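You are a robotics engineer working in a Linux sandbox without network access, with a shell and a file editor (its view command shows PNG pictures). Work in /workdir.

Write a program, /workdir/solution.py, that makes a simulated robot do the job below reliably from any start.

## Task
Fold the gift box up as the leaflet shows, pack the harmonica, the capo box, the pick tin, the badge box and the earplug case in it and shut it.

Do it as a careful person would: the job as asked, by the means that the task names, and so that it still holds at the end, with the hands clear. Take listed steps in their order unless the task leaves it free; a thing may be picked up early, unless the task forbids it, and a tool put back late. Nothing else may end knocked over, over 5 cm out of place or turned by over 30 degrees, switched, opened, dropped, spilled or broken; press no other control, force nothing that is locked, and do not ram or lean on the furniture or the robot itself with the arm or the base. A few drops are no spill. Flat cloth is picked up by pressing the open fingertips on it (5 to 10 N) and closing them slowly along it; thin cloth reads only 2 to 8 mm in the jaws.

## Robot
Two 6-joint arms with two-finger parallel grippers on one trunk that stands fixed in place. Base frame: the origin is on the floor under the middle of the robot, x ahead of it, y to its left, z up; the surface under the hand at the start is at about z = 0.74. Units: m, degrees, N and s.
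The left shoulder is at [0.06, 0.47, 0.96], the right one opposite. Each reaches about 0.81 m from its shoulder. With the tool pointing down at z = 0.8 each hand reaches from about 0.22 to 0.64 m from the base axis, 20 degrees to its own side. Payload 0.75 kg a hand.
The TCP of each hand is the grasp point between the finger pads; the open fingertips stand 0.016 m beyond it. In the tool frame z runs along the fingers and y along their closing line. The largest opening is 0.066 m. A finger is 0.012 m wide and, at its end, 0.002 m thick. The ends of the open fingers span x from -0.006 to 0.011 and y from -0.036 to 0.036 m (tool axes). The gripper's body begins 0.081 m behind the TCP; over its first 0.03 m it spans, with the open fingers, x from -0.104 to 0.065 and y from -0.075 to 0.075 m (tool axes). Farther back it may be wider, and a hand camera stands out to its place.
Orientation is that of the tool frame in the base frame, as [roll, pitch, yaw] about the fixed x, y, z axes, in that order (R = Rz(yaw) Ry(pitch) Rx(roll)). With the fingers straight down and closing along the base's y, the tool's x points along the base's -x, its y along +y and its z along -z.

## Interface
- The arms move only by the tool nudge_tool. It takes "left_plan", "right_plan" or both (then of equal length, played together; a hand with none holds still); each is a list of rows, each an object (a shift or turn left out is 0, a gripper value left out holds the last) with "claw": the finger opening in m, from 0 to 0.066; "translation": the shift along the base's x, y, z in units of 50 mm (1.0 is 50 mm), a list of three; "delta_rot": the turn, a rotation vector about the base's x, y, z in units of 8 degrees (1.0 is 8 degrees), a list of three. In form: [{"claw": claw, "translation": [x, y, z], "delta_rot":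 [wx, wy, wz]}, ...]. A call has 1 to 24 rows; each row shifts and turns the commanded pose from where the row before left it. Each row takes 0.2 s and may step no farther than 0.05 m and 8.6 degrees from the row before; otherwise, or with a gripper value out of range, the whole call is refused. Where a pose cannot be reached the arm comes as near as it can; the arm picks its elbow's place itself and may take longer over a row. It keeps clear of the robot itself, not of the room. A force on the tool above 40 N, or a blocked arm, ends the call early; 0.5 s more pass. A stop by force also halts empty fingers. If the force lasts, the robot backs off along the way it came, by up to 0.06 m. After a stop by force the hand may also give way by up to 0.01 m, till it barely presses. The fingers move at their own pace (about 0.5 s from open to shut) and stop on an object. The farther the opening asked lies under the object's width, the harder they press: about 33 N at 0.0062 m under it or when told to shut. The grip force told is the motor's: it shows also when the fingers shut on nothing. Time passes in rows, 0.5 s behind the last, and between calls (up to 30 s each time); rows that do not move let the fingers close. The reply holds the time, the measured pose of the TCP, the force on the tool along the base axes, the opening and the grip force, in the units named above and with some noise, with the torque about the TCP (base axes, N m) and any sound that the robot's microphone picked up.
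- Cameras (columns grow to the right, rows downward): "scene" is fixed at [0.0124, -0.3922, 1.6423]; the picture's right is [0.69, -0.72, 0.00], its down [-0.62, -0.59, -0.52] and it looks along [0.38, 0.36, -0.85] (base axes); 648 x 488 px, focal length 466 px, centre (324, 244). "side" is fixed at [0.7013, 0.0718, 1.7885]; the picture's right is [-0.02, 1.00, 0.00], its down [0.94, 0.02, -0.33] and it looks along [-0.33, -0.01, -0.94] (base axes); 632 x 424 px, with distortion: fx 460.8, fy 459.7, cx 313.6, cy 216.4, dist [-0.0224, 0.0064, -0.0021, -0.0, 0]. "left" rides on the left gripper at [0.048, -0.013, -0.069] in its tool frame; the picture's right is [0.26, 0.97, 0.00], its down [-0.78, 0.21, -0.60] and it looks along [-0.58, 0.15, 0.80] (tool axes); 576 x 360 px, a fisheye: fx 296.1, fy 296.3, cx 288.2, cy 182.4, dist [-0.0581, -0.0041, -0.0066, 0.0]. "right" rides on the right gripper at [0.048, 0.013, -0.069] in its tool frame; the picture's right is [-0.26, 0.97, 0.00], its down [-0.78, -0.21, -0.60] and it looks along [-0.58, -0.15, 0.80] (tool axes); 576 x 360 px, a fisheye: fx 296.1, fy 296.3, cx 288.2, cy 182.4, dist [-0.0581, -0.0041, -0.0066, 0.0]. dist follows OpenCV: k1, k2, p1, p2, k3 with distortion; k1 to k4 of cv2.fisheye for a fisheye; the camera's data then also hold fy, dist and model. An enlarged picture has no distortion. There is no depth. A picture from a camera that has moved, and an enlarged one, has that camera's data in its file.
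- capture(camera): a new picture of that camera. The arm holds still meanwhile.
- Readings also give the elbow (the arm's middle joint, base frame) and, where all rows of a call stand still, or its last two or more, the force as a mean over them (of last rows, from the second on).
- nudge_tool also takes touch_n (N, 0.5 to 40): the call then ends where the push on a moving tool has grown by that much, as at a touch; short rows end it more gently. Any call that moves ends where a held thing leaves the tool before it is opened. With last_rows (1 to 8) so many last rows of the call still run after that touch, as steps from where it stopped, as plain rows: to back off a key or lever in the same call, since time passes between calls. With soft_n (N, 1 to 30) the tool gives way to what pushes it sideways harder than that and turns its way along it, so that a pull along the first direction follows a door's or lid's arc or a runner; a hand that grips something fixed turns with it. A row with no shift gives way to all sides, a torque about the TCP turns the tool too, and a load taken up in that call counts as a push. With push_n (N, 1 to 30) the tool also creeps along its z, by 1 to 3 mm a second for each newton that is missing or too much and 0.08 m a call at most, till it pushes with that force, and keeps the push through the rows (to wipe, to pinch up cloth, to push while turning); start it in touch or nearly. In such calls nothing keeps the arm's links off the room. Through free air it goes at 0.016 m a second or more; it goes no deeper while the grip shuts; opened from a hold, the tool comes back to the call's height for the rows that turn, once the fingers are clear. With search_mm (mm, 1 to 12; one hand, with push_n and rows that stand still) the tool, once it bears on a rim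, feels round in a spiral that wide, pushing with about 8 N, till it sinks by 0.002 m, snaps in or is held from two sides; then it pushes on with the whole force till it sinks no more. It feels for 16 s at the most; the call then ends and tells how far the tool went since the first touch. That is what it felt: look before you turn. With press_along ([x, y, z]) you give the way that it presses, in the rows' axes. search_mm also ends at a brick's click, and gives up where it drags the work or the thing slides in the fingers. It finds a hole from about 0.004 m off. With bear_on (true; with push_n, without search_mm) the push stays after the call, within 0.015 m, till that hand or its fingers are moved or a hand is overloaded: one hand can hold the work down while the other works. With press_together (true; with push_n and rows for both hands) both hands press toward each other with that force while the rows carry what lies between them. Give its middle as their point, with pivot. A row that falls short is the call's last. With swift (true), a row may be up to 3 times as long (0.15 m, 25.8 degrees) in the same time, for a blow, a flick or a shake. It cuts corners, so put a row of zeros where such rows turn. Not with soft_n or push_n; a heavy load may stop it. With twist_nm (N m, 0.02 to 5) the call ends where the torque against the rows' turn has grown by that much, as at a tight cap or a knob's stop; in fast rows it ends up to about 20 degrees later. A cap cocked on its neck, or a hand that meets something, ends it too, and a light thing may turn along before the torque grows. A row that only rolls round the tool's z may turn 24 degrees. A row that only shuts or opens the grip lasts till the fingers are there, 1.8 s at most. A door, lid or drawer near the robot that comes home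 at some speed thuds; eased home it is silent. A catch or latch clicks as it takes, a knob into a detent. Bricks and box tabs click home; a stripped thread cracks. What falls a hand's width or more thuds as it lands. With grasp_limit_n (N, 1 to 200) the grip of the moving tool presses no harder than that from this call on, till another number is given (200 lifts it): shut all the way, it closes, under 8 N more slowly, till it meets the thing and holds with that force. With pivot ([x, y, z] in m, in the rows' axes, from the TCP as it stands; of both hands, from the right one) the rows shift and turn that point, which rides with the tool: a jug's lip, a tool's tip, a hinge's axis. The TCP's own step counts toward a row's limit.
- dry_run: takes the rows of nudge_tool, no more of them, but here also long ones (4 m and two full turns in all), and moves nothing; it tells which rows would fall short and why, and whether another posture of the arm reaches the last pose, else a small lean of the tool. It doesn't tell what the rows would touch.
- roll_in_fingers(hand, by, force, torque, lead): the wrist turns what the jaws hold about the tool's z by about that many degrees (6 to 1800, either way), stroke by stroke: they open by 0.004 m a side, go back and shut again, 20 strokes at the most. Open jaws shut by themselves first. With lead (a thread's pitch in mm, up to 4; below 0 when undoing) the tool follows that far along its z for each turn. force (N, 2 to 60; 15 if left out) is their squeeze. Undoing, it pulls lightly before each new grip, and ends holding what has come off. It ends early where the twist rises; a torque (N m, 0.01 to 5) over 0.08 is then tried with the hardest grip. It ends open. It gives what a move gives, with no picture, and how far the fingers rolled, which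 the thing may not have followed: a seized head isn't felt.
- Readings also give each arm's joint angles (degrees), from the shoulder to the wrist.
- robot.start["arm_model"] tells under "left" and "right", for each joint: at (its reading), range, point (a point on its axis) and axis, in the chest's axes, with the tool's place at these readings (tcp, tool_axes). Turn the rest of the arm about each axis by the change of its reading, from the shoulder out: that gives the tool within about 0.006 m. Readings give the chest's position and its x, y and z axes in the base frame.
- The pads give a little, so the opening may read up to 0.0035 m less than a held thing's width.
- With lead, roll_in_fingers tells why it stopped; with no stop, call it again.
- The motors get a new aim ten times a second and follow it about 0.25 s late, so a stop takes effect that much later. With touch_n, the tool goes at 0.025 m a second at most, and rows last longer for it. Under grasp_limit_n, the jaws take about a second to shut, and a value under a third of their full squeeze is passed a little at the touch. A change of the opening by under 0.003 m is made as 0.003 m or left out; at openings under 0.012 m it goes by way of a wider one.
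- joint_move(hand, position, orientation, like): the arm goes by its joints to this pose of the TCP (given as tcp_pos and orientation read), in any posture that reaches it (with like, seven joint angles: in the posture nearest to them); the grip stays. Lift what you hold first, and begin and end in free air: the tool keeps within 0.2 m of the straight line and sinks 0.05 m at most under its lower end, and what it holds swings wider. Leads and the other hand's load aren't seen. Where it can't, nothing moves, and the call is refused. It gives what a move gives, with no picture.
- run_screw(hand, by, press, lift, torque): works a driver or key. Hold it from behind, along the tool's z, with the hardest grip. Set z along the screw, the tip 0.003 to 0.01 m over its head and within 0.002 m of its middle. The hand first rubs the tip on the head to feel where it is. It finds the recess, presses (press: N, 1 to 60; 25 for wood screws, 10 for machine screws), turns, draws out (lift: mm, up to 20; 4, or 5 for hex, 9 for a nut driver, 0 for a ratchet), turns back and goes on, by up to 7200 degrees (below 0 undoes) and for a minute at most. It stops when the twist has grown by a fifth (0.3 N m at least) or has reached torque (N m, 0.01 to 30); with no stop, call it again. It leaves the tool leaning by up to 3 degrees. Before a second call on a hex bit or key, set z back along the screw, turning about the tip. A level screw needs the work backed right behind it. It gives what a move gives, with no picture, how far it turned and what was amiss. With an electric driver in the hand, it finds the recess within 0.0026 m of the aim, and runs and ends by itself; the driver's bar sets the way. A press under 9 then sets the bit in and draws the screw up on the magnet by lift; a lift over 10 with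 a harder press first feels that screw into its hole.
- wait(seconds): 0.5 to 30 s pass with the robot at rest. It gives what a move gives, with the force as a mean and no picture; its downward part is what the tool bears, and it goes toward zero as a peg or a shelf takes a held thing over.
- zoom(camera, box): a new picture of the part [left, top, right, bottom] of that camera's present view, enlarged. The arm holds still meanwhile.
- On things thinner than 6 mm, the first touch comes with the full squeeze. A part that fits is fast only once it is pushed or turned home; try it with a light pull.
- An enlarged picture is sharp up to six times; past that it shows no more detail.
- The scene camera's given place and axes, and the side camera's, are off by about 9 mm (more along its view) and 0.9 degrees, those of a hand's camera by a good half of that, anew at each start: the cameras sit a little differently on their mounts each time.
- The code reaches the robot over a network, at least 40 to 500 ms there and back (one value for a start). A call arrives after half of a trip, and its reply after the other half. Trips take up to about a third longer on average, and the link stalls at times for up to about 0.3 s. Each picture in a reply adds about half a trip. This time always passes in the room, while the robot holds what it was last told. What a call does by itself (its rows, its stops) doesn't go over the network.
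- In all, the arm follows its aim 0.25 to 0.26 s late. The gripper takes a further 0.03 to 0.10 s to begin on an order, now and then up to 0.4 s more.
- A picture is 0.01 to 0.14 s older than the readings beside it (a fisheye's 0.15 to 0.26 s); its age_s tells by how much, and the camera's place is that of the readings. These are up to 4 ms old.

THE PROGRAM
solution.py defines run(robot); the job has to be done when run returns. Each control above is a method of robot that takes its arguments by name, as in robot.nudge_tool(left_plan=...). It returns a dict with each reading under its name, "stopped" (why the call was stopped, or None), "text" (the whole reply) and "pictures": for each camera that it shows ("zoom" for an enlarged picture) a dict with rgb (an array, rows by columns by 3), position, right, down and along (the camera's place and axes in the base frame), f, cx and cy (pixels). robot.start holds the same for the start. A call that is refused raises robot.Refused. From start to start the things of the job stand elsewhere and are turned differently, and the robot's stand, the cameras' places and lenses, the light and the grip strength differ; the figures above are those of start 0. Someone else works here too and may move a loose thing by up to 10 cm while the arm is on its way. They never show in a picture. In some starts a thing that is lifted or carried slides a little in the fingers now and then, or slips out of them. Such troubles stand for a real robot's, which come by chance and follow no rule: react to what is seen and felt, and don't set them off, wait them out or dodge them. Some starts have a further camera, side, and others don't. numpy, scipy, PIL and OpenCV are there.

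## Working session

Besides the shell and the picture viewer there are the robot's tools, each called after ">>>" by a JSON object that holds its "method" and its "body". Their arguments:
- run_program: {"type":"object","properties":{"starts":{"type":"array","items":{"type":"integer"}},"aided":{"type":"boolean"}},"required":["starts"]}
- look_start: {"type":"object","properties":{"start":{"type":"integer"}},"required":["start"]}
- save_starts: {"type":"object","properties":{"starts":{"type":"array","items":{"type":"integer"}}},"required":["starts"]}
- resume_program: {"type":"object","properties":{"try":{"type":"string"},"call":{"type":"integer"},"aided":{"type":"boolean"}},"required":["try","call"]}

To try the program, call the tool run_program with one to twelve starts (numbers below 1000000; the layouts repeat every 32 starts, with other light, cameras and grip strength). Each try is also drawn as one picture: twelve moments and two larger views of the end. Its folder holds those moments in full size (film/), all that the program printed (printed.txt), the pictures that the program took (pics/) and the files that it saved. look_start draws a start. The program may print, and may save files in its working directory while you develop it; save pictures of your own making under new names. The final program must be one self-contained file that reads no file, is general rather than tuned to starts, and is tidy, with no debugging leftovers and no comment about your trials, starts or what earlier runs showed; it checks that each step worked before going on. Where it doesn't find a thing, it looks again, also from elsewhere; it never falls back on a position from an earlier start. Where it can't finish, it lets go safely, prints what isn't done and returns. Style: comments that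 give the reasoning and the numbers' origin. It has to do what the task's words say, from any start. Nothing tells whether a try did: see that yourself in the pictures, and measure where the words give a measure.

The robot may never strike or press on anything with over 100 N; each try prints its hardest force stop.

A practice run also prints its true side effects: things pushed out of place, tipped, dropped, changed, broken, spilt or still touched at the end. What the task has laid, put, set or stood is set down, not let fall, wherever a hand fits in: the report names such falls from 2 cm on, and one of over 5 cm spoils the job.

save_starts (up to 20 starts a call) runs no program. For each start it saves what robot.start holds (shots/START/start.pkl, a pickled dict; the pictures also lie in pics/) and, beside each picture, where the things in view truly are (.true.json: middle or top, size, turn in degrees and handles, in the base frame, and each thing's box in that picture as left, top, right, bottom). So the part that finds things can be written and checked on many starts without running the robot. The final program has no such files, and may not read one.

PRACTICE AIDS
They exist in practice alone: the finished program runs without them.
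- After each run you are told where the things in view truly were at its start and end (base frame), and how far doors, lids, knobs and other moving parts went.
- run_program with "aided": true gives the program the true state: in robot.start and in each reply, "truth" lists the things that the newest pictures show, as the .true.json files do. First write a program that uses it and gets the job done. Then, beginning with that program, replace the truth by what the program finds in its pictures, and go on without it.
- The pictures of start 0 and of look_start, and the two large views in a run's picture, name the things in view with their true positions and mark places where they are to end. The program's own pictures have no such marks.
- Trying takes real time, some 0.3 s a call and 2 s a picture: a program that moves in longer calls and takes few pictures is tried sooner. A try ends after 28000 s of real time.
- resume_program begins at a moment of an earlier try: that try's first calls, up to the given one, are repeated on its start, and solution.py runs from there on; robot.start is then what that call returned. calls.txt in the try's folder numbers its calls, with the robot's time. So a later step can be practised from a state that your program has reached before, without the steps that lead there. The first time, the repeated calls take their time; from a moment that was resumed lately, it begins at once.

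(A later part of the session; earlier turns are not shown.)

```bash
cd /workdir; ls; wc -l dev/*.py; cat dev/geom.py dev/kin.py
```

```text
dev
mk.sh
mont.py
pics
runs
shots
solution.py
start0
tmp
   37 dev/base.py
   47 dev/calib.py
   17 dev/e1.py
   18 dev/e2.py
   22 dev/e3.py
   12 dev/e4.py
   16 dev/e5.py
   61 dev/geom.py
   26 dev/kin.py
   32 dev/mock.py
  107 dev/motion.py
  101 dev/vision.py
  496 total
import numpy as np, cv2
from scipy.spatial.transform import Rotation as Rot
from scipy.optimize import least_squares
from scipy import ndimage
TABLE=0.74; THICK=0.003
def rpy(o): return Rot.from_euler('xyz',o,degrees=True).as_matrix()
def rv(v): return cv2.Rodrigues(np.radians(np.asarray(v,float)))[0]
def rvec(R): return np.degrees(Rot.from_matrix(R).as_rotvec())
def pose(p=(0,0,0),R=None):
    T=np.eye(4); T[:3,3]=p
    if R is not None: T[:3,:3]=R
    return T
def inv(T): return pose(-T[:3,:3].T@T[:3,3],T[:3,:3].T)
def app(T,P): return np.asarray(P)@T[:3,:3].T+T[:3,3]
def about(p,v): R=rv(v); return pose(np.asarray(p)-R@p,R)
def mirror(P): return [(-x,y) for x,y in P[::-1]]
def both(P): return P+mirror(P)
_side=[(96.5,-74),(149.6,-74),(149.6,74),(96.5,74)]
_earb=[(100,73.3),(147.8,73.3),(147.8,113.6),(137.7,133.3),(100,133.3)]
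_earf=[(x,-y) for x,y in _earb[::-1]]
_wing=[(91.8,136.5),(94,136.6),(101,138.3),(110,143.8),(119.3,154),(128,167.5),(137.2,185.4),(137.2,248.6),(91.8,266.9)]
_tab=[(37.6,-191.3),(68.6,-191.3),(71.3,-188.2),(35,-188.2)]
PANELS={ # name: parent, pivot, axis, outline (mm, counter-clockwise)
 'base':(None,None,None,both([(96.5,-76.5),(96.5,76.5)])),
 'side+':('base',(96.5,0),(0,-1),_side),'side-':('base',(-96.5,0),(0,1),mirror(_side)),
 'front ear+':('side+',(0,-73.3),(-1,0),_earf),'front ear-':('side-',(0,-73.3),(-1,0),mirror(_earf)),
 'back ear+':('side+',(0,73.3),(1,0),_earb),'back ear-':('side-',(0,73.3),(1,0),mirror(_earb)),
 'front':('base',(0,-76.5),(-1,0),both([(98.2,-131),(98.2,-76.5)])),
 'top':('front',(0,-129.5),(-1,0),both([(94,-136.4),(94,-129.5)])),
 'inner':('top',(0,-136.4),(-1,0),both([(90.7,-188.2),(94,-136.4)])),
 'tab+':('inner',(0,0),(1,0),_tab),'tab-':('inner',(0,0),(1,0),mirror(_tab)),
 'back':('base',(0,76.5),(1,0),both([(96.7,76.5),(96.7,130.3)])),
 'lid':('back',(0,129.6),(1,0),both([(93,129.6),(93,273.6)])),
 'wing+':('lid',(91.8,0),(0,-1),_wing),'wing-':('lid',(-91.8,0),(0,1),mirror(_wing)),
 'flap':('lid',(0,272.7),(1,0),both([(87.5,272.7),(75.7,318)])),
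}
class Cam:
    def __init__(s,c):
        s.T=pose(c['position'],Rot.from_matrix(np.array([c['right'],c['down'],c['along']]).T).as_matrix())
        s.f=np.array([c['f'],c.get('fy',c['f'])]); s.c=np.array([c['cx'],c['cy']]); s.k=np.array(c.get('dist',np.zeros(5)),float); s.fish=c.get('model')=='fisheye'
        s.rgb=c.get('rgb')
    def px(s,Q):
        Q=np.asarray(Q,float); k=s.k
        if s.fish:
            r=np.hypot(Q[...,0],Q[...,1])+1e-12; t=np.minimum(np.arctan2(r,Q[...,2]),1.35); t2=t*t
            m=Q[...,:2]*(t*(1+t2*(k[0]+t2*(k[1]+t2*(k[2]+t2*k[3]))))/r)[...,None]
        else:
            m=Q[...,:2]/np.maximum(Q[...,2:],1e-3); x,y=m[...,0],m[...,1]; r2=np.minimum(x*x+y*y,2); g=1+r2*(k[0]+r2*(k[1]+r2*k[4]))
            m=np.stack([x*g+2*k[2]*x*y+k[3]*(r2+2*x*x),y*g+k[2]*(r2+2*y*y)+2*k[3]*x*y],-1)
        return m*s.f+s.c
    def project(s,P,T=None): return s.px(app(inv(s.T if T is None else T),P))
    def ray(s,uv):
        uv=np.asarray(uv,float); m=(uv-s.c)/s.f; k=s.k
        if s.fish:
            d=np.linalg.norm(m,axis=-1)+1e-12; t=d.copy()
            for _ in range(12):
                t2=t*t; t=np.minimum(d/(1+t2*(k[0]+t2*(k[1]+t2*(k[2]+t2*k[3])))),1.35)
            return np.concatenate([m*(np.sin(t)/d)[...,None],np.cos(t)[...,None]],-1)
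        Q=np.concatenate([m,np.ones_like(m[...,:1])],-1)
        for _ in range(6): Q[...,:2]+=(uv-s.px(Q))/s.f
        return Q/np.linalg.norm(Q,axis=-1,keepdims=True)
def rz(a): c,s=np.cos(a),np.sin(a); return np.array([[c,-s,0],[s,c,0],[0,0,1]])
def ry(a): c,s=np.cos(a),np.sin(a); return np.array([[c,0,s],[0,1,0],[-s,0,c]])
L1=np.hypot(0.06,0.3); BEND=np.arctan2(0.06,0.3); L2=0.3; L3=0.1997
SH={'left':np.array([0.06,0.47,0.96]),'right':np.array([0.06,-0.47,0.96])}
SG={'left':np.array([-1,1,1,-1,1,-1.]),'right':np.ones(6)}
def fk(h,q,full=False):
    a=np.radians(q*SG[h]); W=rz(a[0]); E=SH[h]+W@ry(a[1]+BEND)[:,2]*L1; F=W@ry(a[1]+a[2]); C=E+F[:,2]*L2
    R4=F@rz(a[3]); R=R4@ry(a[4])@rz(a[5]); T=pose(C+R[:,2]*L3,R)
    if full: return T,np.array([[0,0,1],W[:,1],W[:,1],F[:,2],R4[:,1],R[:,2]])*SG[h][:,None],np.array([SH[h],SH[h],E,C,C,C])
    return T
def ik(h,T,near=None):
    C=T[:3,3]-T[:3,2]*L3-SH[h]; d=np.linalg.norm(C)
    if d>L1+L2-1e-4: return None
    a0=np.arctan2(C[1],C[0]); up=np.arccos(C[2]/d)-np.arccos((L1*L1+d*d-L2*L2)/(2*L1*d))
    a1=up-BEND; a2=np.pi-np.arccos((L1*L1+L2*L2-d*d)/(2*L1*L2))+BEND
    M=(rz(a0)@ry(a1+a2)).T@T[:3,:3]
    q=np.degrees([a0,a1,a2,np.arctan2(M[1,2],M[0,2]),np.arccos(np.clip(M[2,2],-1,1)),np.arctan2(M[2,1],-M[2,0])])*SG[h]
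    if near is not None:
        alt=q*[1,1,1,1,-1,1]+[0,0,0,180,0,180]
        q,alt=[near+(c-near+180)%360-180 for c in (q,alt)]
        if abs(alt-near).sum()<abs(q-near).sum(): q=alt
    return q
def gravity(h,q):
    T,ax,pt=fk(h,q,True)
    masses=[(1,0.79,pt[1]+(pt[2]-pt[1])*0.7),(2,0.32,pt[2]+(pt[4]-pt[2])*0.35),(3,0.41,pt[2]+(pt[4]-pt[2])*0.85),(4,0.12,app(T,[0,0,-0.155])),(5,0.85,app(T,[-0.02,0,-0.1]))]
    return np.array([sum(ax[j]@np.cross(c-pt[j],[0,0,-9.81*m]) for k,m,c in masses if k>=j) for j in range(6)])
```

```bash
cd /workdir; cat dev/motion.py dev/calib.py dev/e5.py
```

```text
import pickle
np.set_printoptions(precision=2,suppress=True,linewidth=200)
LOG=[]
DOWN=np.diag([-1.,1,-1]); TIP=0.016
QLO=np.array([-170,-100,4,-170,-100,-170.]); QHI=np.array([170,67,175,170,121,170.])
SAG=np.array([0,0.17,0.08,0.9,0.5,0]); PLAY=np.array([0.21,1.1,0.54,0.12,0.37,0.26])
class Trouble(Exception): pass
def tool(az,tilt,spin=0):
    return rv([0,0,az])@rv([0,-tilt,0])@DOWN@rv([0,0,spin])
def blend(A,B,t): return pose(A[:3,3]*(1-t)+B[:3,3]*t,rv(rvec(B[:3,:3]@A[:3,:3].T)*t)@A[:3,:3])
def apart(A,B): return np.linalg.norm(A[:3,3]-B[:3,3]),np.linalg.norm(rvec(B[:3,:3]@A[:3,:3].T))
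class Arm:
    def __init__(s,h,r):
        s.h=h; s.zero=np.zeros(6); s.tool=pose([0,0,TIP]); s.read(r)
        s.qc=s.q-SAG*gravity(h,s.q); s.cmd=fk(h,s.qc); s.aim=s.q.copy(); s.way=np.zeros(6)
        s.lag=np.stack([np.zeros(6),SAG,-PLAY],1); s.cov=np.array([np.diag([.3,.3*g,.3*f])**2 for g,f in zip(SAG,PLAY)]); s.rest=np.zeros(6)
        s.mount=inv(s.now())@Cam(r['pictures'][h]).T if h in r['pictures'] else None
    def read(s,r):
        h=s.h; j=np.delete(r[h+'_joint angles'],2); s.H=pose(r[h+'_tcp_pos'],rpy(r[h+'_orientation']))
        q=ik(h,s.H,j); s.q=j if q is None or abs(q-j).max()>0.6 else q
        s.gap=r[h+'_finger_gap']; s.F=np.array(r[h+'_contact_force'])
    def at(s,q): return fk(s.h,q+s.zero)@s.tool
    def now(s): return s.at(s.q)
    def goal(s): return s.at(s.aim)
    def joints(s,T,near=None):
        q=ik(s.h,T@inv(s.tool),None if near is None else near+s.zero)
        if q is None: return None
        q=q-s.zero
        return q if (q>QLO).all() and (q<QHI).all() else None
    def line(s,goals,step=0.03,turn=7):
        Q=[]; T=s.goal(); q=s.aim
        for G in goals:
            d,a=apart(T,G); n=max(1,int(np.ceil(max(d/step,a/turn)-1e-6)))
            for i in range(n):
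                q=s.joints(blend(T,G,(i+1)/n),q)
                if q is None: raise Trouble(f'{s.h} hand cannot reach {G[:3,3]}')
                Q.append(q)
            T=G
        return Q
    def swing(s,G,step=0.04):
        q=s.joints(G)
        if q is None: raise Trouble(f'{s.h} hand cannot reach {G[:3,3]}')
        P=[s.at(s.aim+(q-s.aim)*t) for t in np.linspace(0,1,9)]
        n=int(np.ceil(8*max(max(apart(a,b)[0]/step,apart(a,b)[1]/7.5) for a,b in zip(P,P[1:]))+1e-6)); n=max(n,int(abs(q-s.aim).max()/12)+1)
        return [s.aim+(q-s.aim)*(i+1)/n for i in range(n)]
    def feats(s,q): return np.stack([np.ones(6),gravity(s.h,q),s.way],1)
    def order(s,q):
        s.way=np.clip(s.way+(q-s.aim)/0.12,-1,1); s.aim=q
        return q-(s.lag*s.feats(q)).sum(1)-s.rest
    def learn(s):
        X=s.feats(s.q); e=s.q-s.qc-(s.lag*X).sum(1)
        for j in range(6):
            s.cov[j][0,0]+=0.01**2
            k=s.cov[j]@X[j]/(X[j]@s.cov[j]@X[j]+0.25**2); s.lag[j]+=k*e[j]; s.cov[j]-=np.outer(k,X[j]@s.cov[j])
class Rig:
    def __init__(s,robot):
        s.robot=robot; s.n=0; s.last=robot.start; s.arm={h:Arm(h,robot.start) for h in ('left','right')}
        s.L,s.R=s.arm['left'],s.arm['right']; s.truth={}; s.note(robot.start)
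    def note(s,r):
        for t in r.get('truth',[]): s.truth[t['name']]=dict(t,n=s.n)
    def call(s,name,**kw):
        r=getattr(s.robot,name)(**kw); s.n+=1; s.note(r)
        if 'left_tcp_pos' in r:
            s.last=r
            for a in s.arm.values(): a.read(r)
        odd=[l for l in r['text'].split('\n') if l and not l.startswith(('left_','right_','time','chest','taken','left joints','right joints')) and 'times; it has' not in l]
        if odd or r.get('stopped'): print(s.n,'!!',r.get('stopped'),odd)
        LOG.append((s.n,name,{h:(a.q,a.qc,a.aim,a.way,a.F,a.gap,a.now()) for h,a in s.arm.items()},r.get('truth')))
        return r
    def play(s,paths,claw={},free=True,**kw):
        n=max(len(Q) for Q in paths.values()); plans={a:[] for a in paths}
        for i in range(n):
            nxt={}
            for a,Q in paths.items():
                t=(i+1)*len(Q)/n; k=int(np.ceil(t-1e-9))-1
                if i==0: a.first=a.aim
                prev=Q[k-1] if k else a.first
                a.qc=a.order(prev+(Q[k]-prev)*(t-k)); nxt[a]=fk(a.h,a.qc)
            m=int(np.ceil(max(max(apart(a.cmd,T)[0]/0.049,apart(a.cmd,T)[1]/8.4,1e-3) for a,T in nxt.items())))
            for a,T in nxt.items():
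                row={'translation':((T-a.cmd)[:3,3]/0.05/m).tolist(),'delta_rot':(rvec(T[:3,:3]@a.cmd[:3,:3].T)/8/m).tolist()}
                c=claw.get(a)
                if c is not None: row['claw']=float(c[i] if np.ndim(c) else c)
                plans[a]+=[row]*m; a.cmd=T
        n=len(next(iter(plans.values())))
        for i in range(0,n,24):
            r=s.call('nudge_tool',**{a.h+'_plan':p[i:i+24] for a,p in plans.items()},**kw)
            if r['stopped'] or 'out of reach' in r['text']: raise Trouble(r['text'])
        if free:
            for a in paths: a.learn()
        return r
    def line(s,a,*goals,step=0.03,turn=7,claw=None,free=True): return s.play({a:a.line(goals,step,turn)},{a:claw},free)
    def swing(s,a,G,claw=None): return s.play({a:a.swing(G)},{a:claw})
    def settle(s,a,tol=0.0008,tries=4):
        G=a.goal(); want=a.aim.copy()
        for i in range(tries):
            if apart(a.now(),G)[0]<tol: break
            e=want-a.q; big=abs(e)>0.05; way=np.where(big,np.sign(e),a.way)
            same=way*a.way>0.99
            a.rest=np.where(same&big,a.q-a.qc-(a.lag*a.feats(a.q)).sum(1),np.where(big,0,a.rest)); a.way=way
            s.play({a:[want]},free=False)
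        return apart(a.now(),G)[0]
    def claw(s,a,w,**kw): return s.call('nudge_tool',**{a.h+'_plan':[{'claw':w}]},**kw)
    def snap(s,name): return Cam(s.call('capture',camera=name)['pictures'][name])
    def zoom(s,name,box): return Cam(s.call('zoom',camera=name,box=[int(v) for v in box])['pictures']['zoom'])
    def show(s,a,tag=''):
        T=a.now(); print(s.n,tag,a.h,'tip',T[:3,3]*1e3,'err',(T-a.goal())[:3,3]*1e3,'dq',a.q-a.aim,'F',a.F,'gap',a.gap)
SGN={'left':1,'right':-1}
def park(a): return pose([0.27,0.40*SGN[a.h],0.98],tool(-18*SGN[a.h],0))
def azim(a,p): return np.degrees(np.arctan2(p[1]-SH[a.h][1],p[0]-SH[a.h][0]))
def box_from_truth(g):
    t=g.truth['gift box']; return Box(pose([*t['centre'][:2],TABLE],rv([0,0,t['yaw']])))
def calibration(g,box):
    shots=[]; pics={a:[] for a in g.arm.values()}
    g.play({a:a.swing(park(a)) for a in pics},{a:0.066 for a in pics})
    for a in pics:
        s=SGN[a.h]; mid=box.at(0,65)
        for dx,dy,z,lean,side,spin in ((-0.03,0.22,0.93,0,0,0),(-0.05,0.10,0.86,10,0,-70),(0.03,0.12,0.82,15,0,80),(-0.02,0.10,0.82,15,25,20),(-0.08,0.04,0.82,15,-25,-20),(-0.12,0.16,0.80,-8,0,10),(0.0,0.08,0.86,25,0,-120)):
            p=np.r_[mid[:2]+[dx,dy*s],z]; az=azim(a,p)
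            for more in range(0,40,5):
                T=pose(p,rv([0,0,az])@rv([side*s,0,0])@tool(0,lean+more,spin*s))
                if a.joints(T) is not None: break
            g.swing(a,T); g.call('wait',seconds=0.5); cam=g.snap(a.h); pics[a].append(cam)
            a.given=inv(a.H)@cam.T
            f=camera_from_blank(cam,box,cam.T)
            if f: print(a.h,more,f[3],round(f[4],2),np.sqrt(np.diag(f[2])[:3])*1e3,(f[0]-cam.T)[:3,3]*1e3)
            if f and f[3]>50 and f[4]>0.8: shots.append((a,a.q,f[0],f[1],f[2]))
        g.swing(a,park(a))
    B,m,e,x=calibrate(shots,box,list(pics)); print(x[:4],x[4:15],x[15:]); print((e*([1e3]*3+[1]*3)).std(0))
    box.T=B
    for a in pics:
        M,x,good=camera_from_fingers(pics[a],a.gap,pose([-0.004,0,-TIP])@a.given); print('fingers',x*([1e3]*3+[1]*3),good)
        a.zero=m[a][0]; a.mount=M; a.tool=m[a][1]@inv(M); print(a.tool[:3,3]*1e3,rvec(a.tool[:3,:3]))
    print('box',B[:3,3]*1e3,rvec(B[:3,:3]))
def checkpoint(g,name,**more):
    pickle.dump(dict(n=g.n,arms={h:a.__dict__ for h,a in g.arm.items()},truth=g.truth,**more),open(f'{name}.pkl','wb')); print('checkpoint',name,g.n)
def restore(robot,path):
    d=pickle.load(open(path,'rb')); g=Rig(robot); g.n=d['n']; g.truth=d['truth']
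    g.cams={c:Cam(p) for c,p in pickle.load(open('/workdir/shots/%d/start.pkl'%(int(path.split('start')[1].split('/')[0])),'rb'))['pictures'].items()}
    for h,a in g.arm.items():
        a.__dict__.update(d['arms'][h])
        if hasattr(robot,'cmd'): robot.cmd[h]=a.cmd; robot.q[h]=a.q; robot.s[h]=a.q-SAG*gravity(h,a.q)
    return g,d
def angles(g): return {n[9:]:t['now'] for n,t in g.truth.items() if 'now' in t and t['n']==g.n}
def peek(g,p,size=0.3,name='scene'):
    cam=Cam(g.robot.start['pictures'][name]) if not hasattr(g,'cams') else g.cams[name]
    u=cam.project(p); r=max(size/2/np.linalg.norm(p-cam.T[:3,3])*cam.f[0],40); h,w=cam.rgb.shape[:2]
    u=np.clip(u,[r,r*.7],[w-r,h-r*.7]); return g.zoom(name,[u[0]-r,u[1]-r*.7,u[0]+r,u[1]+r*.7])
def axes(z,y):
    z=np.array(z,float); z/=np.linalg.norm(z); y=np.array(y,float); y-=z*(y@z); y/=np.linalg.norm(y); return np.array([np.cross(y,z),y,z]).T
def put(p,R,at=(0,0,0)): return pose(np.asarray(p)-R@np.array(at),R)
def rep(g,a,tag):
    b=g.truth['gift box']; T=a.now()
    print(g.n,tag,'err',(T-a.goal())[:3,3]*1e3,'F',a.F,b['centre'],b['yaw'],{k:v for k,v in angles(g).items() if abs(v)>0.5})
def run(robot):
    g,d=restore(robot,'/workdir/runs/008_start23/cal.pkl'); L,R=g.L,g.R; box=Box(d['T']); B=box.T[:3,:3]
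    try:
        p=box.at(50,60,3); Rl=tool(-65,38,0)
        g.swing(L,pose(p+[0,0,0.05],Rl),claw=0); g.line(L,pose(p+[0,0,0.008],Rl)); g.line(L,pose(p+[0,0,-0.012],Rl),step=0.005,free=False); rep(g,L,'hold')
        Rr=B@axes([-0.12,0.35,-1],[-1,0,0]); at=(0,-0.033,0)
        def W(r,a): return put(box.at(96.5+r*np.cos(np.radians(a)),-45,1.5+r*np.sin(np.radians(a))),Rr,at)
        g.swing(R,put(box.at(158,-45,60),Rr,at)); g.line(R,put(box.at(156,-45,8),Rr,at)); g.settle(R); rep(g,R,'above')
        g.line(R,put(box.at(156,-45,-2),Rr,at),step=0.004,free=False); rep(g,R,'table')
        g.line(R,put(box.at(146,-45,-1),Rr,at),step=0.003,free=False); rep(g,R,'edge'); g.snap('right'); peek(g,box.at(100,0,30),name='side')
        for a in (3,6,10,15,20,30):
            g.line(R,W(50,a),step=0.003,free=False); rep(g,R,a)
            if a in (10,30): g.snap('right'); g.snap('left')
        peek(g,box.at(100,0,30),name='side')
        checkpoint(g,'c',T=box.T)
    finally: pickle.dump(LOG,open('log.pkl','wb'))
```

```bash
cd /workdir; cat dev/vision.py dev/mock.py mk.sh
```

```text
def _prism(outline):
    V=np.array(outline)/1e3; D=np.roll(V,-1,0)-V; L=np.linalg.norm(D,axis=1); N=np.c_[D[:,1],-D[:,0],0*L]/L[:,None]
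    planes=np.r_[np.c_[N,(N[:,:2]*V).sum(1)],[[0,0,1,THICK],[0,0,-1,0]]]
    S=[np.r_[v+d*t/l,0,n] for v,d,l,n in zip(V,D,L,N) if l>0.006 for t in np.linspace(0.002,l-0.002,max(2,int(l/0.004)))]
    return planes,np.array(S)
PRISMS={n:_prism(p[3]) for n,p in PANELS.items()}
NAMES=list(PANELS)
class Box:
    def __init__(s,T,ang=None): s.T=T; s.ang=dict.fromkeys(PANELS,0.0); s.ang.update(ang or {})
    def but(s,ang): return Box(s.T,{**s.ang,**ang})
    def frames(s):
        F={'base':s.T}
        for n,(parent,p,a,_) in PANELS.items():
            if parent: F[n]=F[parent]@about([p[0]/1e3,p[1]/1e3,THICK/2],np.r_[a,0]*s.ang[n]) if s.ang[n] else F[parent]
        return F
    def at(s,x,y,z=0,panel='base'): return app(s.T if panel=='base' else s.frames()[panel],np.array([x,y,z])/1e3)
    def hits(s,o,D):
        out=[]
        for n,F in s.frames().items():
            P=PRISMS[n][0]; N=P[:,:3]@F[:3,:3].T; room=P[:,3]-N@(o-F[:3,3]); k=D@N.T; k[abs(k)<1e-9]=1e-9; t=room/k
            a=np.where(k<0,t,0).max(1); b=np.where(k>0,t,9).min(1); out.append(np.where(a<b,a,np.inf))
        return np.array(out)
    def outline(s,cam,T):
        """points of the silhouette: panel index, place in the flat blank, pixel, outward normal in the picture"""
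        K=[];P=[];W=[];A=[];O=[]
        for i,(n,F) in enumerate(s.frames().items()):
            S=PRISMS[n][1]; c=app(inv(F),T[:3,3]); rim=((c-S[:,:3])*S[:,3:]).sum(1)>0
            for z,face in ((THICK,c[2]>THICK),(0,c[2]<0)):
                E=S[rim!=face]; p=E[:,:3]+[0,0,z]; K+=[i]*len(p); P.append(p); W.append(app(F,p))
                A.append(np.cross([0,0,1],E[:,3:])@F[:3,:3].T); O.append((E[:,3:]+[0,0,1 if z else -1])@F[:3,:3].T)
        K=np.array(K); P,W,A,O=map(np.concatenate,(P,W,A,O))
        u=cam.project(W,T); t=cam.project(W+A*1e-4,T)-u; n=np.c_[t[:,1],-t[:,0]]; n/=np.linalg.norm(n,axis=1,keepdims=True)+1e-12
        n*=np.sign(((cam.project(W+O*1e-4,T)-u)*n).sum(1))[:,None]
        h,w=cam.rgb.shape[:2]; ok=(u>3).all(1)&(u<[w-4,h-4]).all(1)&((W-T[:3,3])@T[:3,2]>0.02)
        K,P,u,n=K[ok],P[ok],u[ok],n[ok]; ok=np.ones(len(K),bool)
        for d in (1,5): ok&=np.isinf(s.hits(T[:3,3],cam.ray(u+n*d)@T[:3,:3].T)).all(0)
        return K[ok],P[ok],u[ok],n[ok]
    def place(s,K,P):
        F=np.array(list(s.frames().values()))[K]; return np.einsum('nij,nj->ni',F[:,:3,:3],P)+F[:,:3,3]
def layers(cam):
    if not hasattr(cam,'lay'):
        im=cv2.GaussianBlur(cam.rgb.astype('f'),(0,0),0.8); R,G,B=im.transpose(2,0,1)
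        red=(G<0.55*R)&(B<0.65*R)&(R>35); light=(G>0.64*R)&(G>0.45*np.percentile(G,90))
        cam.lay=np.dstack([G,red,light,R]).astype('f')
    return cam.lay
def profiles(cam,u,n,reach):
    s=np.arange(-reach,reach+0.1,0.5); S=(u[:,None]+s[None,:,None]*n[:,None]).astype('f')
    return s,cv2.remap(layers(cam),S[...,0],S[...,1],cv2.INTER_LINEAR)
def peak(score,s):
    k=np.clip(score.argmax(1),1,score.shape[1]-2); i=np.arange(len(k)); a,b,c=score[i,k-1],score[i,k],score[i,k+1]
    return s[k]+np.clip(0.25*(a-c)/np.minimum(a-2*b+c,-1e-6),-.25,.25),(b>=a)&(b>=c)&(b>4)
def card_edges(cam,u,n,reach):
    s,p=profiles(cam,u,n,reach+5); g,red,light=p[...,0],p[...,1],p[...,2]
    off,ok=peak((g[:,11:-9]-g[:,9:-11])*(np.maximum(red[:,:-20],red[:,4:-16])>0.5)*(light[:,16:-4]>0.5),s[10:-10])
    return u+off[:,None]*n,ok
def camera_from_blank(cam,box,T0,reaches=(45,30,16,8,4,3)):
    T=T0; hub=app(T0,[0,0,0.1])
    def moved(x): return pose(x[:3])@about(hub,x[3:])@T0
    x=np.zeros(6)
    for reach in reaches:
        K,P,u,n=box.outline(cam,T)
        if len(K)<30: return None
        m,ok=card_edges(cam,u,n,reach)
        if ok.sum()<30: return None
        W=box.place(K,P)[ok]; m,n=m[ok],n[ok]
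        r=least_squares(lambda x:np.r_[((cam.project(W,moved(x))-m)*n).sum(1)/max(reach/6,0.5),x[:3]/0.03,x[3:]/7],x,loss='cauchy',x_scale=[1e-3]*3+[.3]*3,xtol=1e-4)
        x=r.x; T=moved(x)
    e=abs(r.fun[:-6])*0.5
    return T,hub,np.linalg.inv(r.jac.T@r.jac),(e<0.7).sum(),(e<0.7).mean()
def finger_outline(gap):
    P=[];D=[];C=[]
    for s in (1,-1):
        def pt(xs,outer,d): return np.array([5+0.18*d if xs>0 else -5-0.376*d,s*(gap*500-0.2+(1.95+0.47*d if outer else 0.106*d)),-d])/1e3
        for a,b,k in ((pt(1,1,1),pt(1,1,25),16),(pt(1,0,0)-[.001,0,0],pt(-1,0,0)+[.001,0,0],12),(pt(-1,0,1),pt(-1,0,30),16)):
            P+=list(np.linspace(a,b,k)); D+=[(b-a)*0.01]*k; C+=[[0,s*(gap/2+0.003),-0.012]]*k
    return np.array(P),np.array(D),np.array(C)
def camera_from_fingers(cams,gap,M0):
    P,D,C=finger_outline(gap); x=np.zeros(6)
    def moved(x): return pose(x[:3])@about(M0[:3,3],x[3:])@M0
    cam=cams[0]; best=Cam.__new__(Cam); best.__dict__.update({k:v for k,v in cam.__dict__.items() if k!='lay'})
    best.rgb=np.mean([c.rgb for c in cams],0)
    for reach in (35,25,15,8,4,3):
        M=moved(x); u=cam.project(P,M); t=cam.project(P+D,M)-u; n=np.c_[t[:,1],-t[:,0]]; n/=np.linalg.norm(n,axis=1,keepdims=True)
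        n*=np.sign(((u-cam.project(C,M))*n).sum(1))[:,None]
        s,p=profiles(best,u,n,reach+1); g=p[...,3]; off,ok=peak(g[:,2:]-g[:,:-2],s[1:-1]); m=u+off[:,None]*n
        r=least_squares(lambda x:np.r_[((cam.project(P,moved(x))-m)*n).sum(1)[ok]/max(reach/6,0.5),x[:3]/0.01,x[3:]/(0.5 if reach<10 else 0.05)],x,loss='cauchy',x_scale=[1e-3]*3+[.3]*3); x=r.x
    return moved(x),x,(abs(r.fun[:-6])<1.5).sum()/len(P)
def calibrate(shots,box,arms):
    """shots: (arm, q, camera in the blank's frame, hub, covariance)"""
    def unpack(x):
        B=pose([x[0]/1e3,x[1]/1e3,x[2]/1e3])@about(box.T[:3,3],[0,0,x[3]])@box.T
        return B,{a:(np.r_[x[4+11*i:9+11*i],0],pose(x[9+11*i:12+11*i]/1e3)@a.given@pose(R=rv(x[12+11*i:15+11*i]))) for i,a in enumerate(arms)}
    W=[np.linalg.cholesky(np.linalg.inv(c+np.diag([0.0005]*3+[0.12]*3)**2)).T for *_,c in shots]
    def errs(x):
        B,m=unpack(x); out=[]
        for a,q,C,hub,_ in shots:
            E=box.T@inv(B)@fk(a.h,q+m[a][0])@m[a][1]@inv(C); out.append(np.r_[app(E,hub)-hub,rvec(E[:3,:3])])
        return np.array(out)
    sd=np.r_[15,15,1,2,np.tile([3]*5+[12]*3+[3]*3,len(arms))]
    r=least_squares(lambda x:np.r_[np.ravel([w@e for w,e in zip(W,errs(x))])/2,x/sd/2],np.zeros(len(sd)),loss='soft_l1')
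    return *unpack(r.x),errs(r.x),r.x
"""Kinematic stand-in for the robot: python3 dev/mock.py START  (runs solution.py)"""
import sys,pickle,runpy,json,glob,os,numpy as np
exec(open('/workdir/dev/geom.py').read()+open('/workdir/dev/kin.py').read())
SAG=np.array([0,0.17,0.08,0.9,0.5,0]); PLAY=np.array([0.21,1.1,0.54,0.12,0.37,0.26])
class Mock:
    class Refused(Exception): pass
    def __init__(s,n):
        s.start=pickle.load(open(f'/workdir/shots/{n}/start.pkl','rb')); T={}
        for f in glob.glob(f'/workdir/shots/{n}/pics/*.true.json'):
            for t in json.load(open(f))['things']: T[t['name']]=t
        s.start['truth']=list(T.values()); s.q={};s.cmd={};s.s={};s.gap={};s.t=0;s.n=0
        for h in ('left','right'):
            q=np.delete(s.start[h+'_joint angles'],2); s.q[h]=q; s.s[h]=q-SAG*gravity(h,q); s.cmd[h]=fk(h,s.s[h]); s.gap[h]=0.066
    def reply(s):
        s.n+=1; r={'stopped':None,'text':'','pictures':{},'time':s.t}
        for h,q in s.q.items():
            T=fk(h,q); r.update({h+'_tcp_pos':T[:3,3].tolist(),h+'_orientation':Rot.from_matrix(T[:3,:3]).as_euler('xyz',degrees=True).tolist(),h+'_joint angles':np.insert(q,2,0).tolist(),h+'_finger_gap':s.gap[h],h+'_contact_force':[0,0,0],h+'_grasp_force':0,h+'_mean force':[0,0,0]})
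        return r
    def nudge_tool(s,left_plan=None,right_plan=None,**kw):
        for h,P in (('left',left_plan),('right',right_plan)):
            for row in P or []:
                t=np.array(row.get('translation',[0,0,0]))*0.05; w=np.array(row.get('delta_rot',[0,0,0]))*8
                assert np.linalg.norm(t)<=0.05 and np.linalg.norm(w)<=8.6 and len(P)<=24
                C=s.cmd[h]=pose(s.cmd[h][:3,3]+t,rv(w)@s.cmd[h][:3,:3]); qc=ik(h,C,s.q[h])
                assert qc is not None
                s.s[h]=np.clip(s.s[h],qc-PLAY,qc+PLAY); s.q[h]=s.s[h]+SAG*gravity(h,s.q[h]); s.gap[h]=row.get('claw',s.gap[h])
        s.t+=0.5+0.2*len(left_plan or right_plan); return s.reply()
    def wait(s,seconds): s.t+=seconds; return s.reply()
    def capture(s,camera): s.n+=1; return {'text':'','stopped':None,'pictures':{camera:s.start['pictures'][camera]}}
    def zoom(s,camera,box): s.n+=1; return {'text':'','stopped':None,'pictures':{'zoom':s.start['pictures'][camera]}}
if __name__=='__main__':
    m=Mock(int(sys.argv[1])); run=runpy.run_path('/workdir/solution.py')['run']; os.chdir('/workdir/tmp'); run(m); print('calls',m.n,'time',m.t)
#!/bin/bash
cd /workdir; cat dev/geom.py dev/kin.py dev/motion.py dev/vision.py dev/calib.py "$@" > solution.py
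```

>>> {"method": "resume_program", "body": {"try": "008_start23", "call": 46, "aided": true}}

```text
start 23: the program crashed; ended at 69 s after 0 calls; force stops 0; side effects: none; picture: runs/010_start23/film.png
truly, at the start (base frame, m): gift box middle [0.388, -0.06, 0.741], turned -4.0 degrees; harmonica middle [0.428, -0.369, 0.75], turned -20.0 degrees; gift box inside top [0.388, -0.059, 0.743], turned -4.0 degrees; capo box middle [0.598, -0.346, 0.75], turned 98.0 degrees; pick tin middle [0.325, -0.477, 0.749], turned 149.0 degrees; badge box middle [0.291, 0.298, 0.749], turned 172.0 degrees; earplug case middle [0.473, 0.441, 0.75], turned -24.0 degrees; gift box inner wall middle [0.375, -0.222, 0.741], turned to -0.0 degrees (shut 90.0, open 0.0); gift box wall top middle [0.378, -0.193, 0.741], turned to -0.0 degrees (shut 90.0, open 0.0); gift box front wall middle [0.38, -0.163, 0.741], turned to -0.0 degrees (shut 90.0, open 0.0); gift box right front ear middle [0.503, -0.172, 0.741], turned to -0.0 degrees (shut 90.0, open 0.0); gift box left front ear middle [0.257, -0.153, 0.741], turned to -0.0 degrees (shut 90.0, open 0.0); gift box left back ear middle [0.273, 0.051, 0.741], turned to 0.0 degrees (shut 90.0, open 0.0); gift box left lid wing middle [0.291, 0.152, 0.741], turned to 0.0 degrees (shut 90.0, open 0.0); gift box left side middle [0.265, -0.051, 0.741], turned to 0.0 degrees (shut 90.0, open 0.0); gift box back wall middle [0.395, 0.043, 0.741], turned to -0.0 degrees (shut 90.0, open 0.0)
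truly, at the end (base frame, m): gift box middle [0.388, -0.06, 0.741], turned -4.0 degrees; harmonica middle [0.428, -0.369, 0.75], turned -20.0 degrees; gift box inside top [0.388, -0.059, 0.743], turned -4.0 degrees; capo box middle [0.598, -0.346, 0.75], turned 98.0 degrees; pick tin middle [0.325, -0.477, 0.749], turned 149.0 degrees; badge box middle [0.291, 0.298, 0.749], turned 172.0 degrees; earplug case middle [0.473, 0.441, 0.75], turned -24.0 degrees; gift box inner wall middle [0.375, -0.222, 0.741], turned to -0.0 degrees (shut 90.0, open 0.0); gift box lid flap middle [0.41, 0.234, 0.741], turned to 0.0 degrees (shut 90.0, open 0.0); gift box wall top middle [0.378, -0.193, 0.741], turned to -0.0 degrees (shut 90.0, open 0.0); gift box left lid wing middle [0.291, 0.152, 0.741], turned to 0.0 degrees (shut 90.0, open 0.0); gift box left front ear middle [0.257, -0.153, 0.741], turned to -0.0 degrees (shut 90.0, open 0.0); gift box front wall middle [0.38, -0.163, 0.741], turned to -0.0 degrees (shut 90.0, open 0.0); gift box lid middle [0.403, 0.14, 0.741], turned to 0.0 degrees (shut 90.0, open 0.0); gift box right front ear middle [0.503, -0.172, 0.741], turned to -0.0 degrees (shut 90.0, open 0.0); gift box left back ear middle [0.273, 0.051, 0.741], turned to 0.0 degrees (shut 90.0, open 0.0)
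truly, parts that move: gift box inner wall turns from 90 (shut) to 0 (open) degrees: -0 at the start, -0 to -0 on the way, -0 at the end; gift box wall top turns from 90 (shut) to 0 (open) degrees: -0 at the start, -0 to -0 on the way, -0 at the end; gift box front wall turns from 90 (shut) to 0 (open) degrees: -0 at the start, -0 to -0 on the way, -0 at the end; gift box right front ear turns from 90 (shut) to 0 (open) degrees: -0 at the start, -0 to -0 on the way, -0 at the end; gift box left front ear turns from 90 (shut) to 0 (open) degrees: -0 at the start, -0 to -0 on the way, -0 at the end; gift box left back ear turns from 90 (shut) to 0 (open) degrees: 0 at the start, 0 to 0 on the way, 0 at the end; gift box left lid wing turns from 90 (shut) to 0 (open) degrees: 0 at the start, 0 to 0 on the way, 0 at the end; gift box left side turns from 90 (shut) to 0 (open) degrees: 0 at the start, 0 to 0 on the way, 0 at the end
Traceback (most recent call last):
  File "solution.py", line 344, in run
    g,d=restore(robot,'/workdir/runs/008_start23/cal.pkl'); L,R=g.L,g.R; box=Box(d['T']); B=box.T[:3,:3]
        ~~~~~~~^^^^^^^^^^^^^^^^^^^^^^^^^^^^^^^^^^^^^^^^^^^
  File "solution.py", line 330, in restore
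    if hasattr(robot,'cmd'): robot.cmd[h]=a.cmd; robot.q[h]=a.q; robot.s[h]=a.q-SAG*gravity(h,a.q)
                             ~~~~~~~~~^^^
TypeError: 'function' object does not support item assignment
```

```bash
cd /workdir; sed -i "s/if hasattr(robot,'cmd'):/if type(robot).__name__=='Mock':/" dev/calib.py; ./mk.sh dev/e5.py; python3 dev/mock.py 23 | tail -3
```

```text
64 30 err [ 0.31  0.61 -0.97] F [0 0 0] [0.388, -0.06, 0.741] -4.0 {}
checkpoint c 67
calls 21 time 17.6
```

>>> {"method": "resume_program", "body": {"try": "008_start23", "call": 46, "aided": true}}

```text
start 23: the program ran to its end; ended at 91 s after 24 calls; force stops 0; side effects: gift box is still touched; picture: runs/011_start23/film.png
truly, at the start (base frame, m): gift box middle [0.388, -0.06, 0.741], turned -4.0 degrees; harmonica middle [0.428, -0.369, 0.75], turned -20.0 degrees; gift box inside top [0.388, -0.059, 0.743], turned -4.0 degrees; capo box middle [0.598, -0.346, 0.75], turned 98.0 degrees; pick tin middle [0.325, -0.477, 0.749], turned 149.0 degrees; badge box middle [0.291, 0.298, 0.749], turned 172.0 degrees; earplug case middle [0.473, 0.441, 0.75], turned -24.0 degrees; gift box inner wall middle [0.375, -0.222, 0.741], turned to -0.0 degrees (shut 90.0, open 0.0); gift box wall top middle [0.378, -0.193, 0.741], turned to -0.0 degrees (shut 90.0, open 0.0); gift box front wall middle [0.38, -0.163, 0.741], turned to -0.0 degrees (shut 90.0, open 0.0); gift box right front ear middle [0.503, -0.172, 0.741], turned to -0.0 degrees (shut 90.0, open 0.0); gift box left front ear middle [0.257, -0.153, 0.741], turned to -0.0 degrees (shut 90.0, open 0.0); gift box left back ear middle [0.273, 0.051, 0.741], turned to 0.0 degrees (shut 90.0, open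 0.0); gift box left lid wing middle [0.291, 0.152, 0.741], turned to 0.0 degrees (shut 90.0, open 0.0); gift box left side middle [0.265, -0.051, 0.741], turned to 0.0 degrees (shut 90.0, open 0.0); gift box back wall middle [0.395, 0.043, 0.741], turned to -0.0 degrees (shut 90.0, open 0.0)
truly, at the end (base frame, m): gift box middle [0.392, -0.065, 0.741], turned -5.0 degrees; harmonica middle [0.428, -0.369, 0.75], turned -20.0 degrees; gift box inside top [0.392, -0.064, 0.743], turned -5.0 degrees; capo box middle [0.598, -0.346, 0.75], turned 98.0 degrees; pick tin middle [0.325, -0.477, 0.749], turned 149.0 degrees; badge box middle [0.291, 0.298, 0.749], turned 172.0 degrees; earplug case middle [0.473, 0.441, 0.75], turned -24.0 degrees; gift box right side middle [0.514, -0.076, 0.741], turned to 0.0 degrees (shut 90.0, open 0.0); gift box back wall middle [0.401, 0.038, 0.742], turned to 0.0 degrees (shut 90.0, open 0.0); gift box right front ear middle [0.505, -0.178, 0.742], turned to 0.0 degrees (shut 90.0, open 0.0); gift box right back ear middle [0.523, 0.026, 0.742], turned to 0.0 degrees (shut 90.0, open 0.0); gift box front wall middle [0.383, -0.168, 0.742], turned to -0.0 degrees (shut 90.0, open 0.0); gift box lid middle [0.41, 0.135, 0.742], turned to -0.0 degrees (shut 90.0, open 0.0); gift box wall top middle [0.38, -0.198, 0.742], turned to 0.0 degrees (shut 90.0, open 0.0); gift box right lid wing middle [0.522, 0.129, 0.742], turned to 0.0 degrees (shut 90.0, open 0.0); gift box inner wall middle [0.377, -0.227, 0.742], turned to -0.0 degrees (shut 90.0, open 0.0)
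truly, parts that move: gift box inner wall turns from 90 (shut) to 0 (open) degrees: -0 at the start, -0 to -0 on the way, -0 at the end; gift box wall top turns from 90 (shut) to 0 (open) degrees: -0 at the start, -0 to -0 on the way, 0 at the end; gift box front wall turns from 90 (shut) to 0 (open) degrees: -0 at the start, -0 to -0 on the way, -0 at the end; gift box right front ear turns from 90 (shut) to 0 (open) degrees: -0 at the start, -0 to -0 on the way, 0 at the end; gift box left front ear turns from 90 (shut) to 0 (open) degrees: -0 at the start, -0 to -0 on the way, -0 at the end; gift box left back ear turns from 90 (shut) to 0 (open) degrees: 0 at the start, 0 to 0 on the way, 0 at the end; gift box left lid wing turns from 90 (shut) to 0 (open) degrees: 0 at the start, 0 to 0 on the way, 0 at the end; gift box left side turns from 90 (shut) to 0 (open) degrees: 0 at the start, 0 to 0 on the way, 0 at the end
49 hold err [ 4.16 -6.8  15.71] F [-11.5  10.8  15.7] [0.391, -0.064, 0.741] -4.0 {}
55 above err [1.35 2.1  1.84] F [-0.8 -0.4 -6.8] [0.392, -0.065, 0.741] -4.0 {}
56 table err [5.99 4.98 9.52] F [3.2 0.2 4.5] [0.392, -0.065, 0.741] -4.0 {}
57 edge err [ 6.35 -0.06  3.16] F [25.9 11.3 -6.7] [0.392, -0.065, 0.741] -5.0 {}
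60 3 err [1.27 2.42 0.75] F [ 6.2  3.4 -7.6] [0.392, -0.065, 0.741] -5.0 {}
61 6 err [1.27 2.92 0.23] F [21.2 12.1 -8.1] [0.392, -0.065, 0.741] -5.0 {}
62 10 err [0.49 2.23 0.19] F [17.2 10.8 -8.5] [0.392, -0.065, 0.741] -5.0 {}
65 15 err [ 1.07  2.36 -0.49] F [18.7 11.  -7.5] [0.392, -0.065, 0.741] -5.0 {}
66 20 err [1.5  2.69 0.46] F [19.8 12.  -8.5] [0.392, -0.065, 0.741] -5.0 {}
67 30 err [1.7  2.61 0.29] F [19.4 12.3 -7.9] [0.392, -0.065, 0.741] -5.0 {}
checkpoint c 70
```

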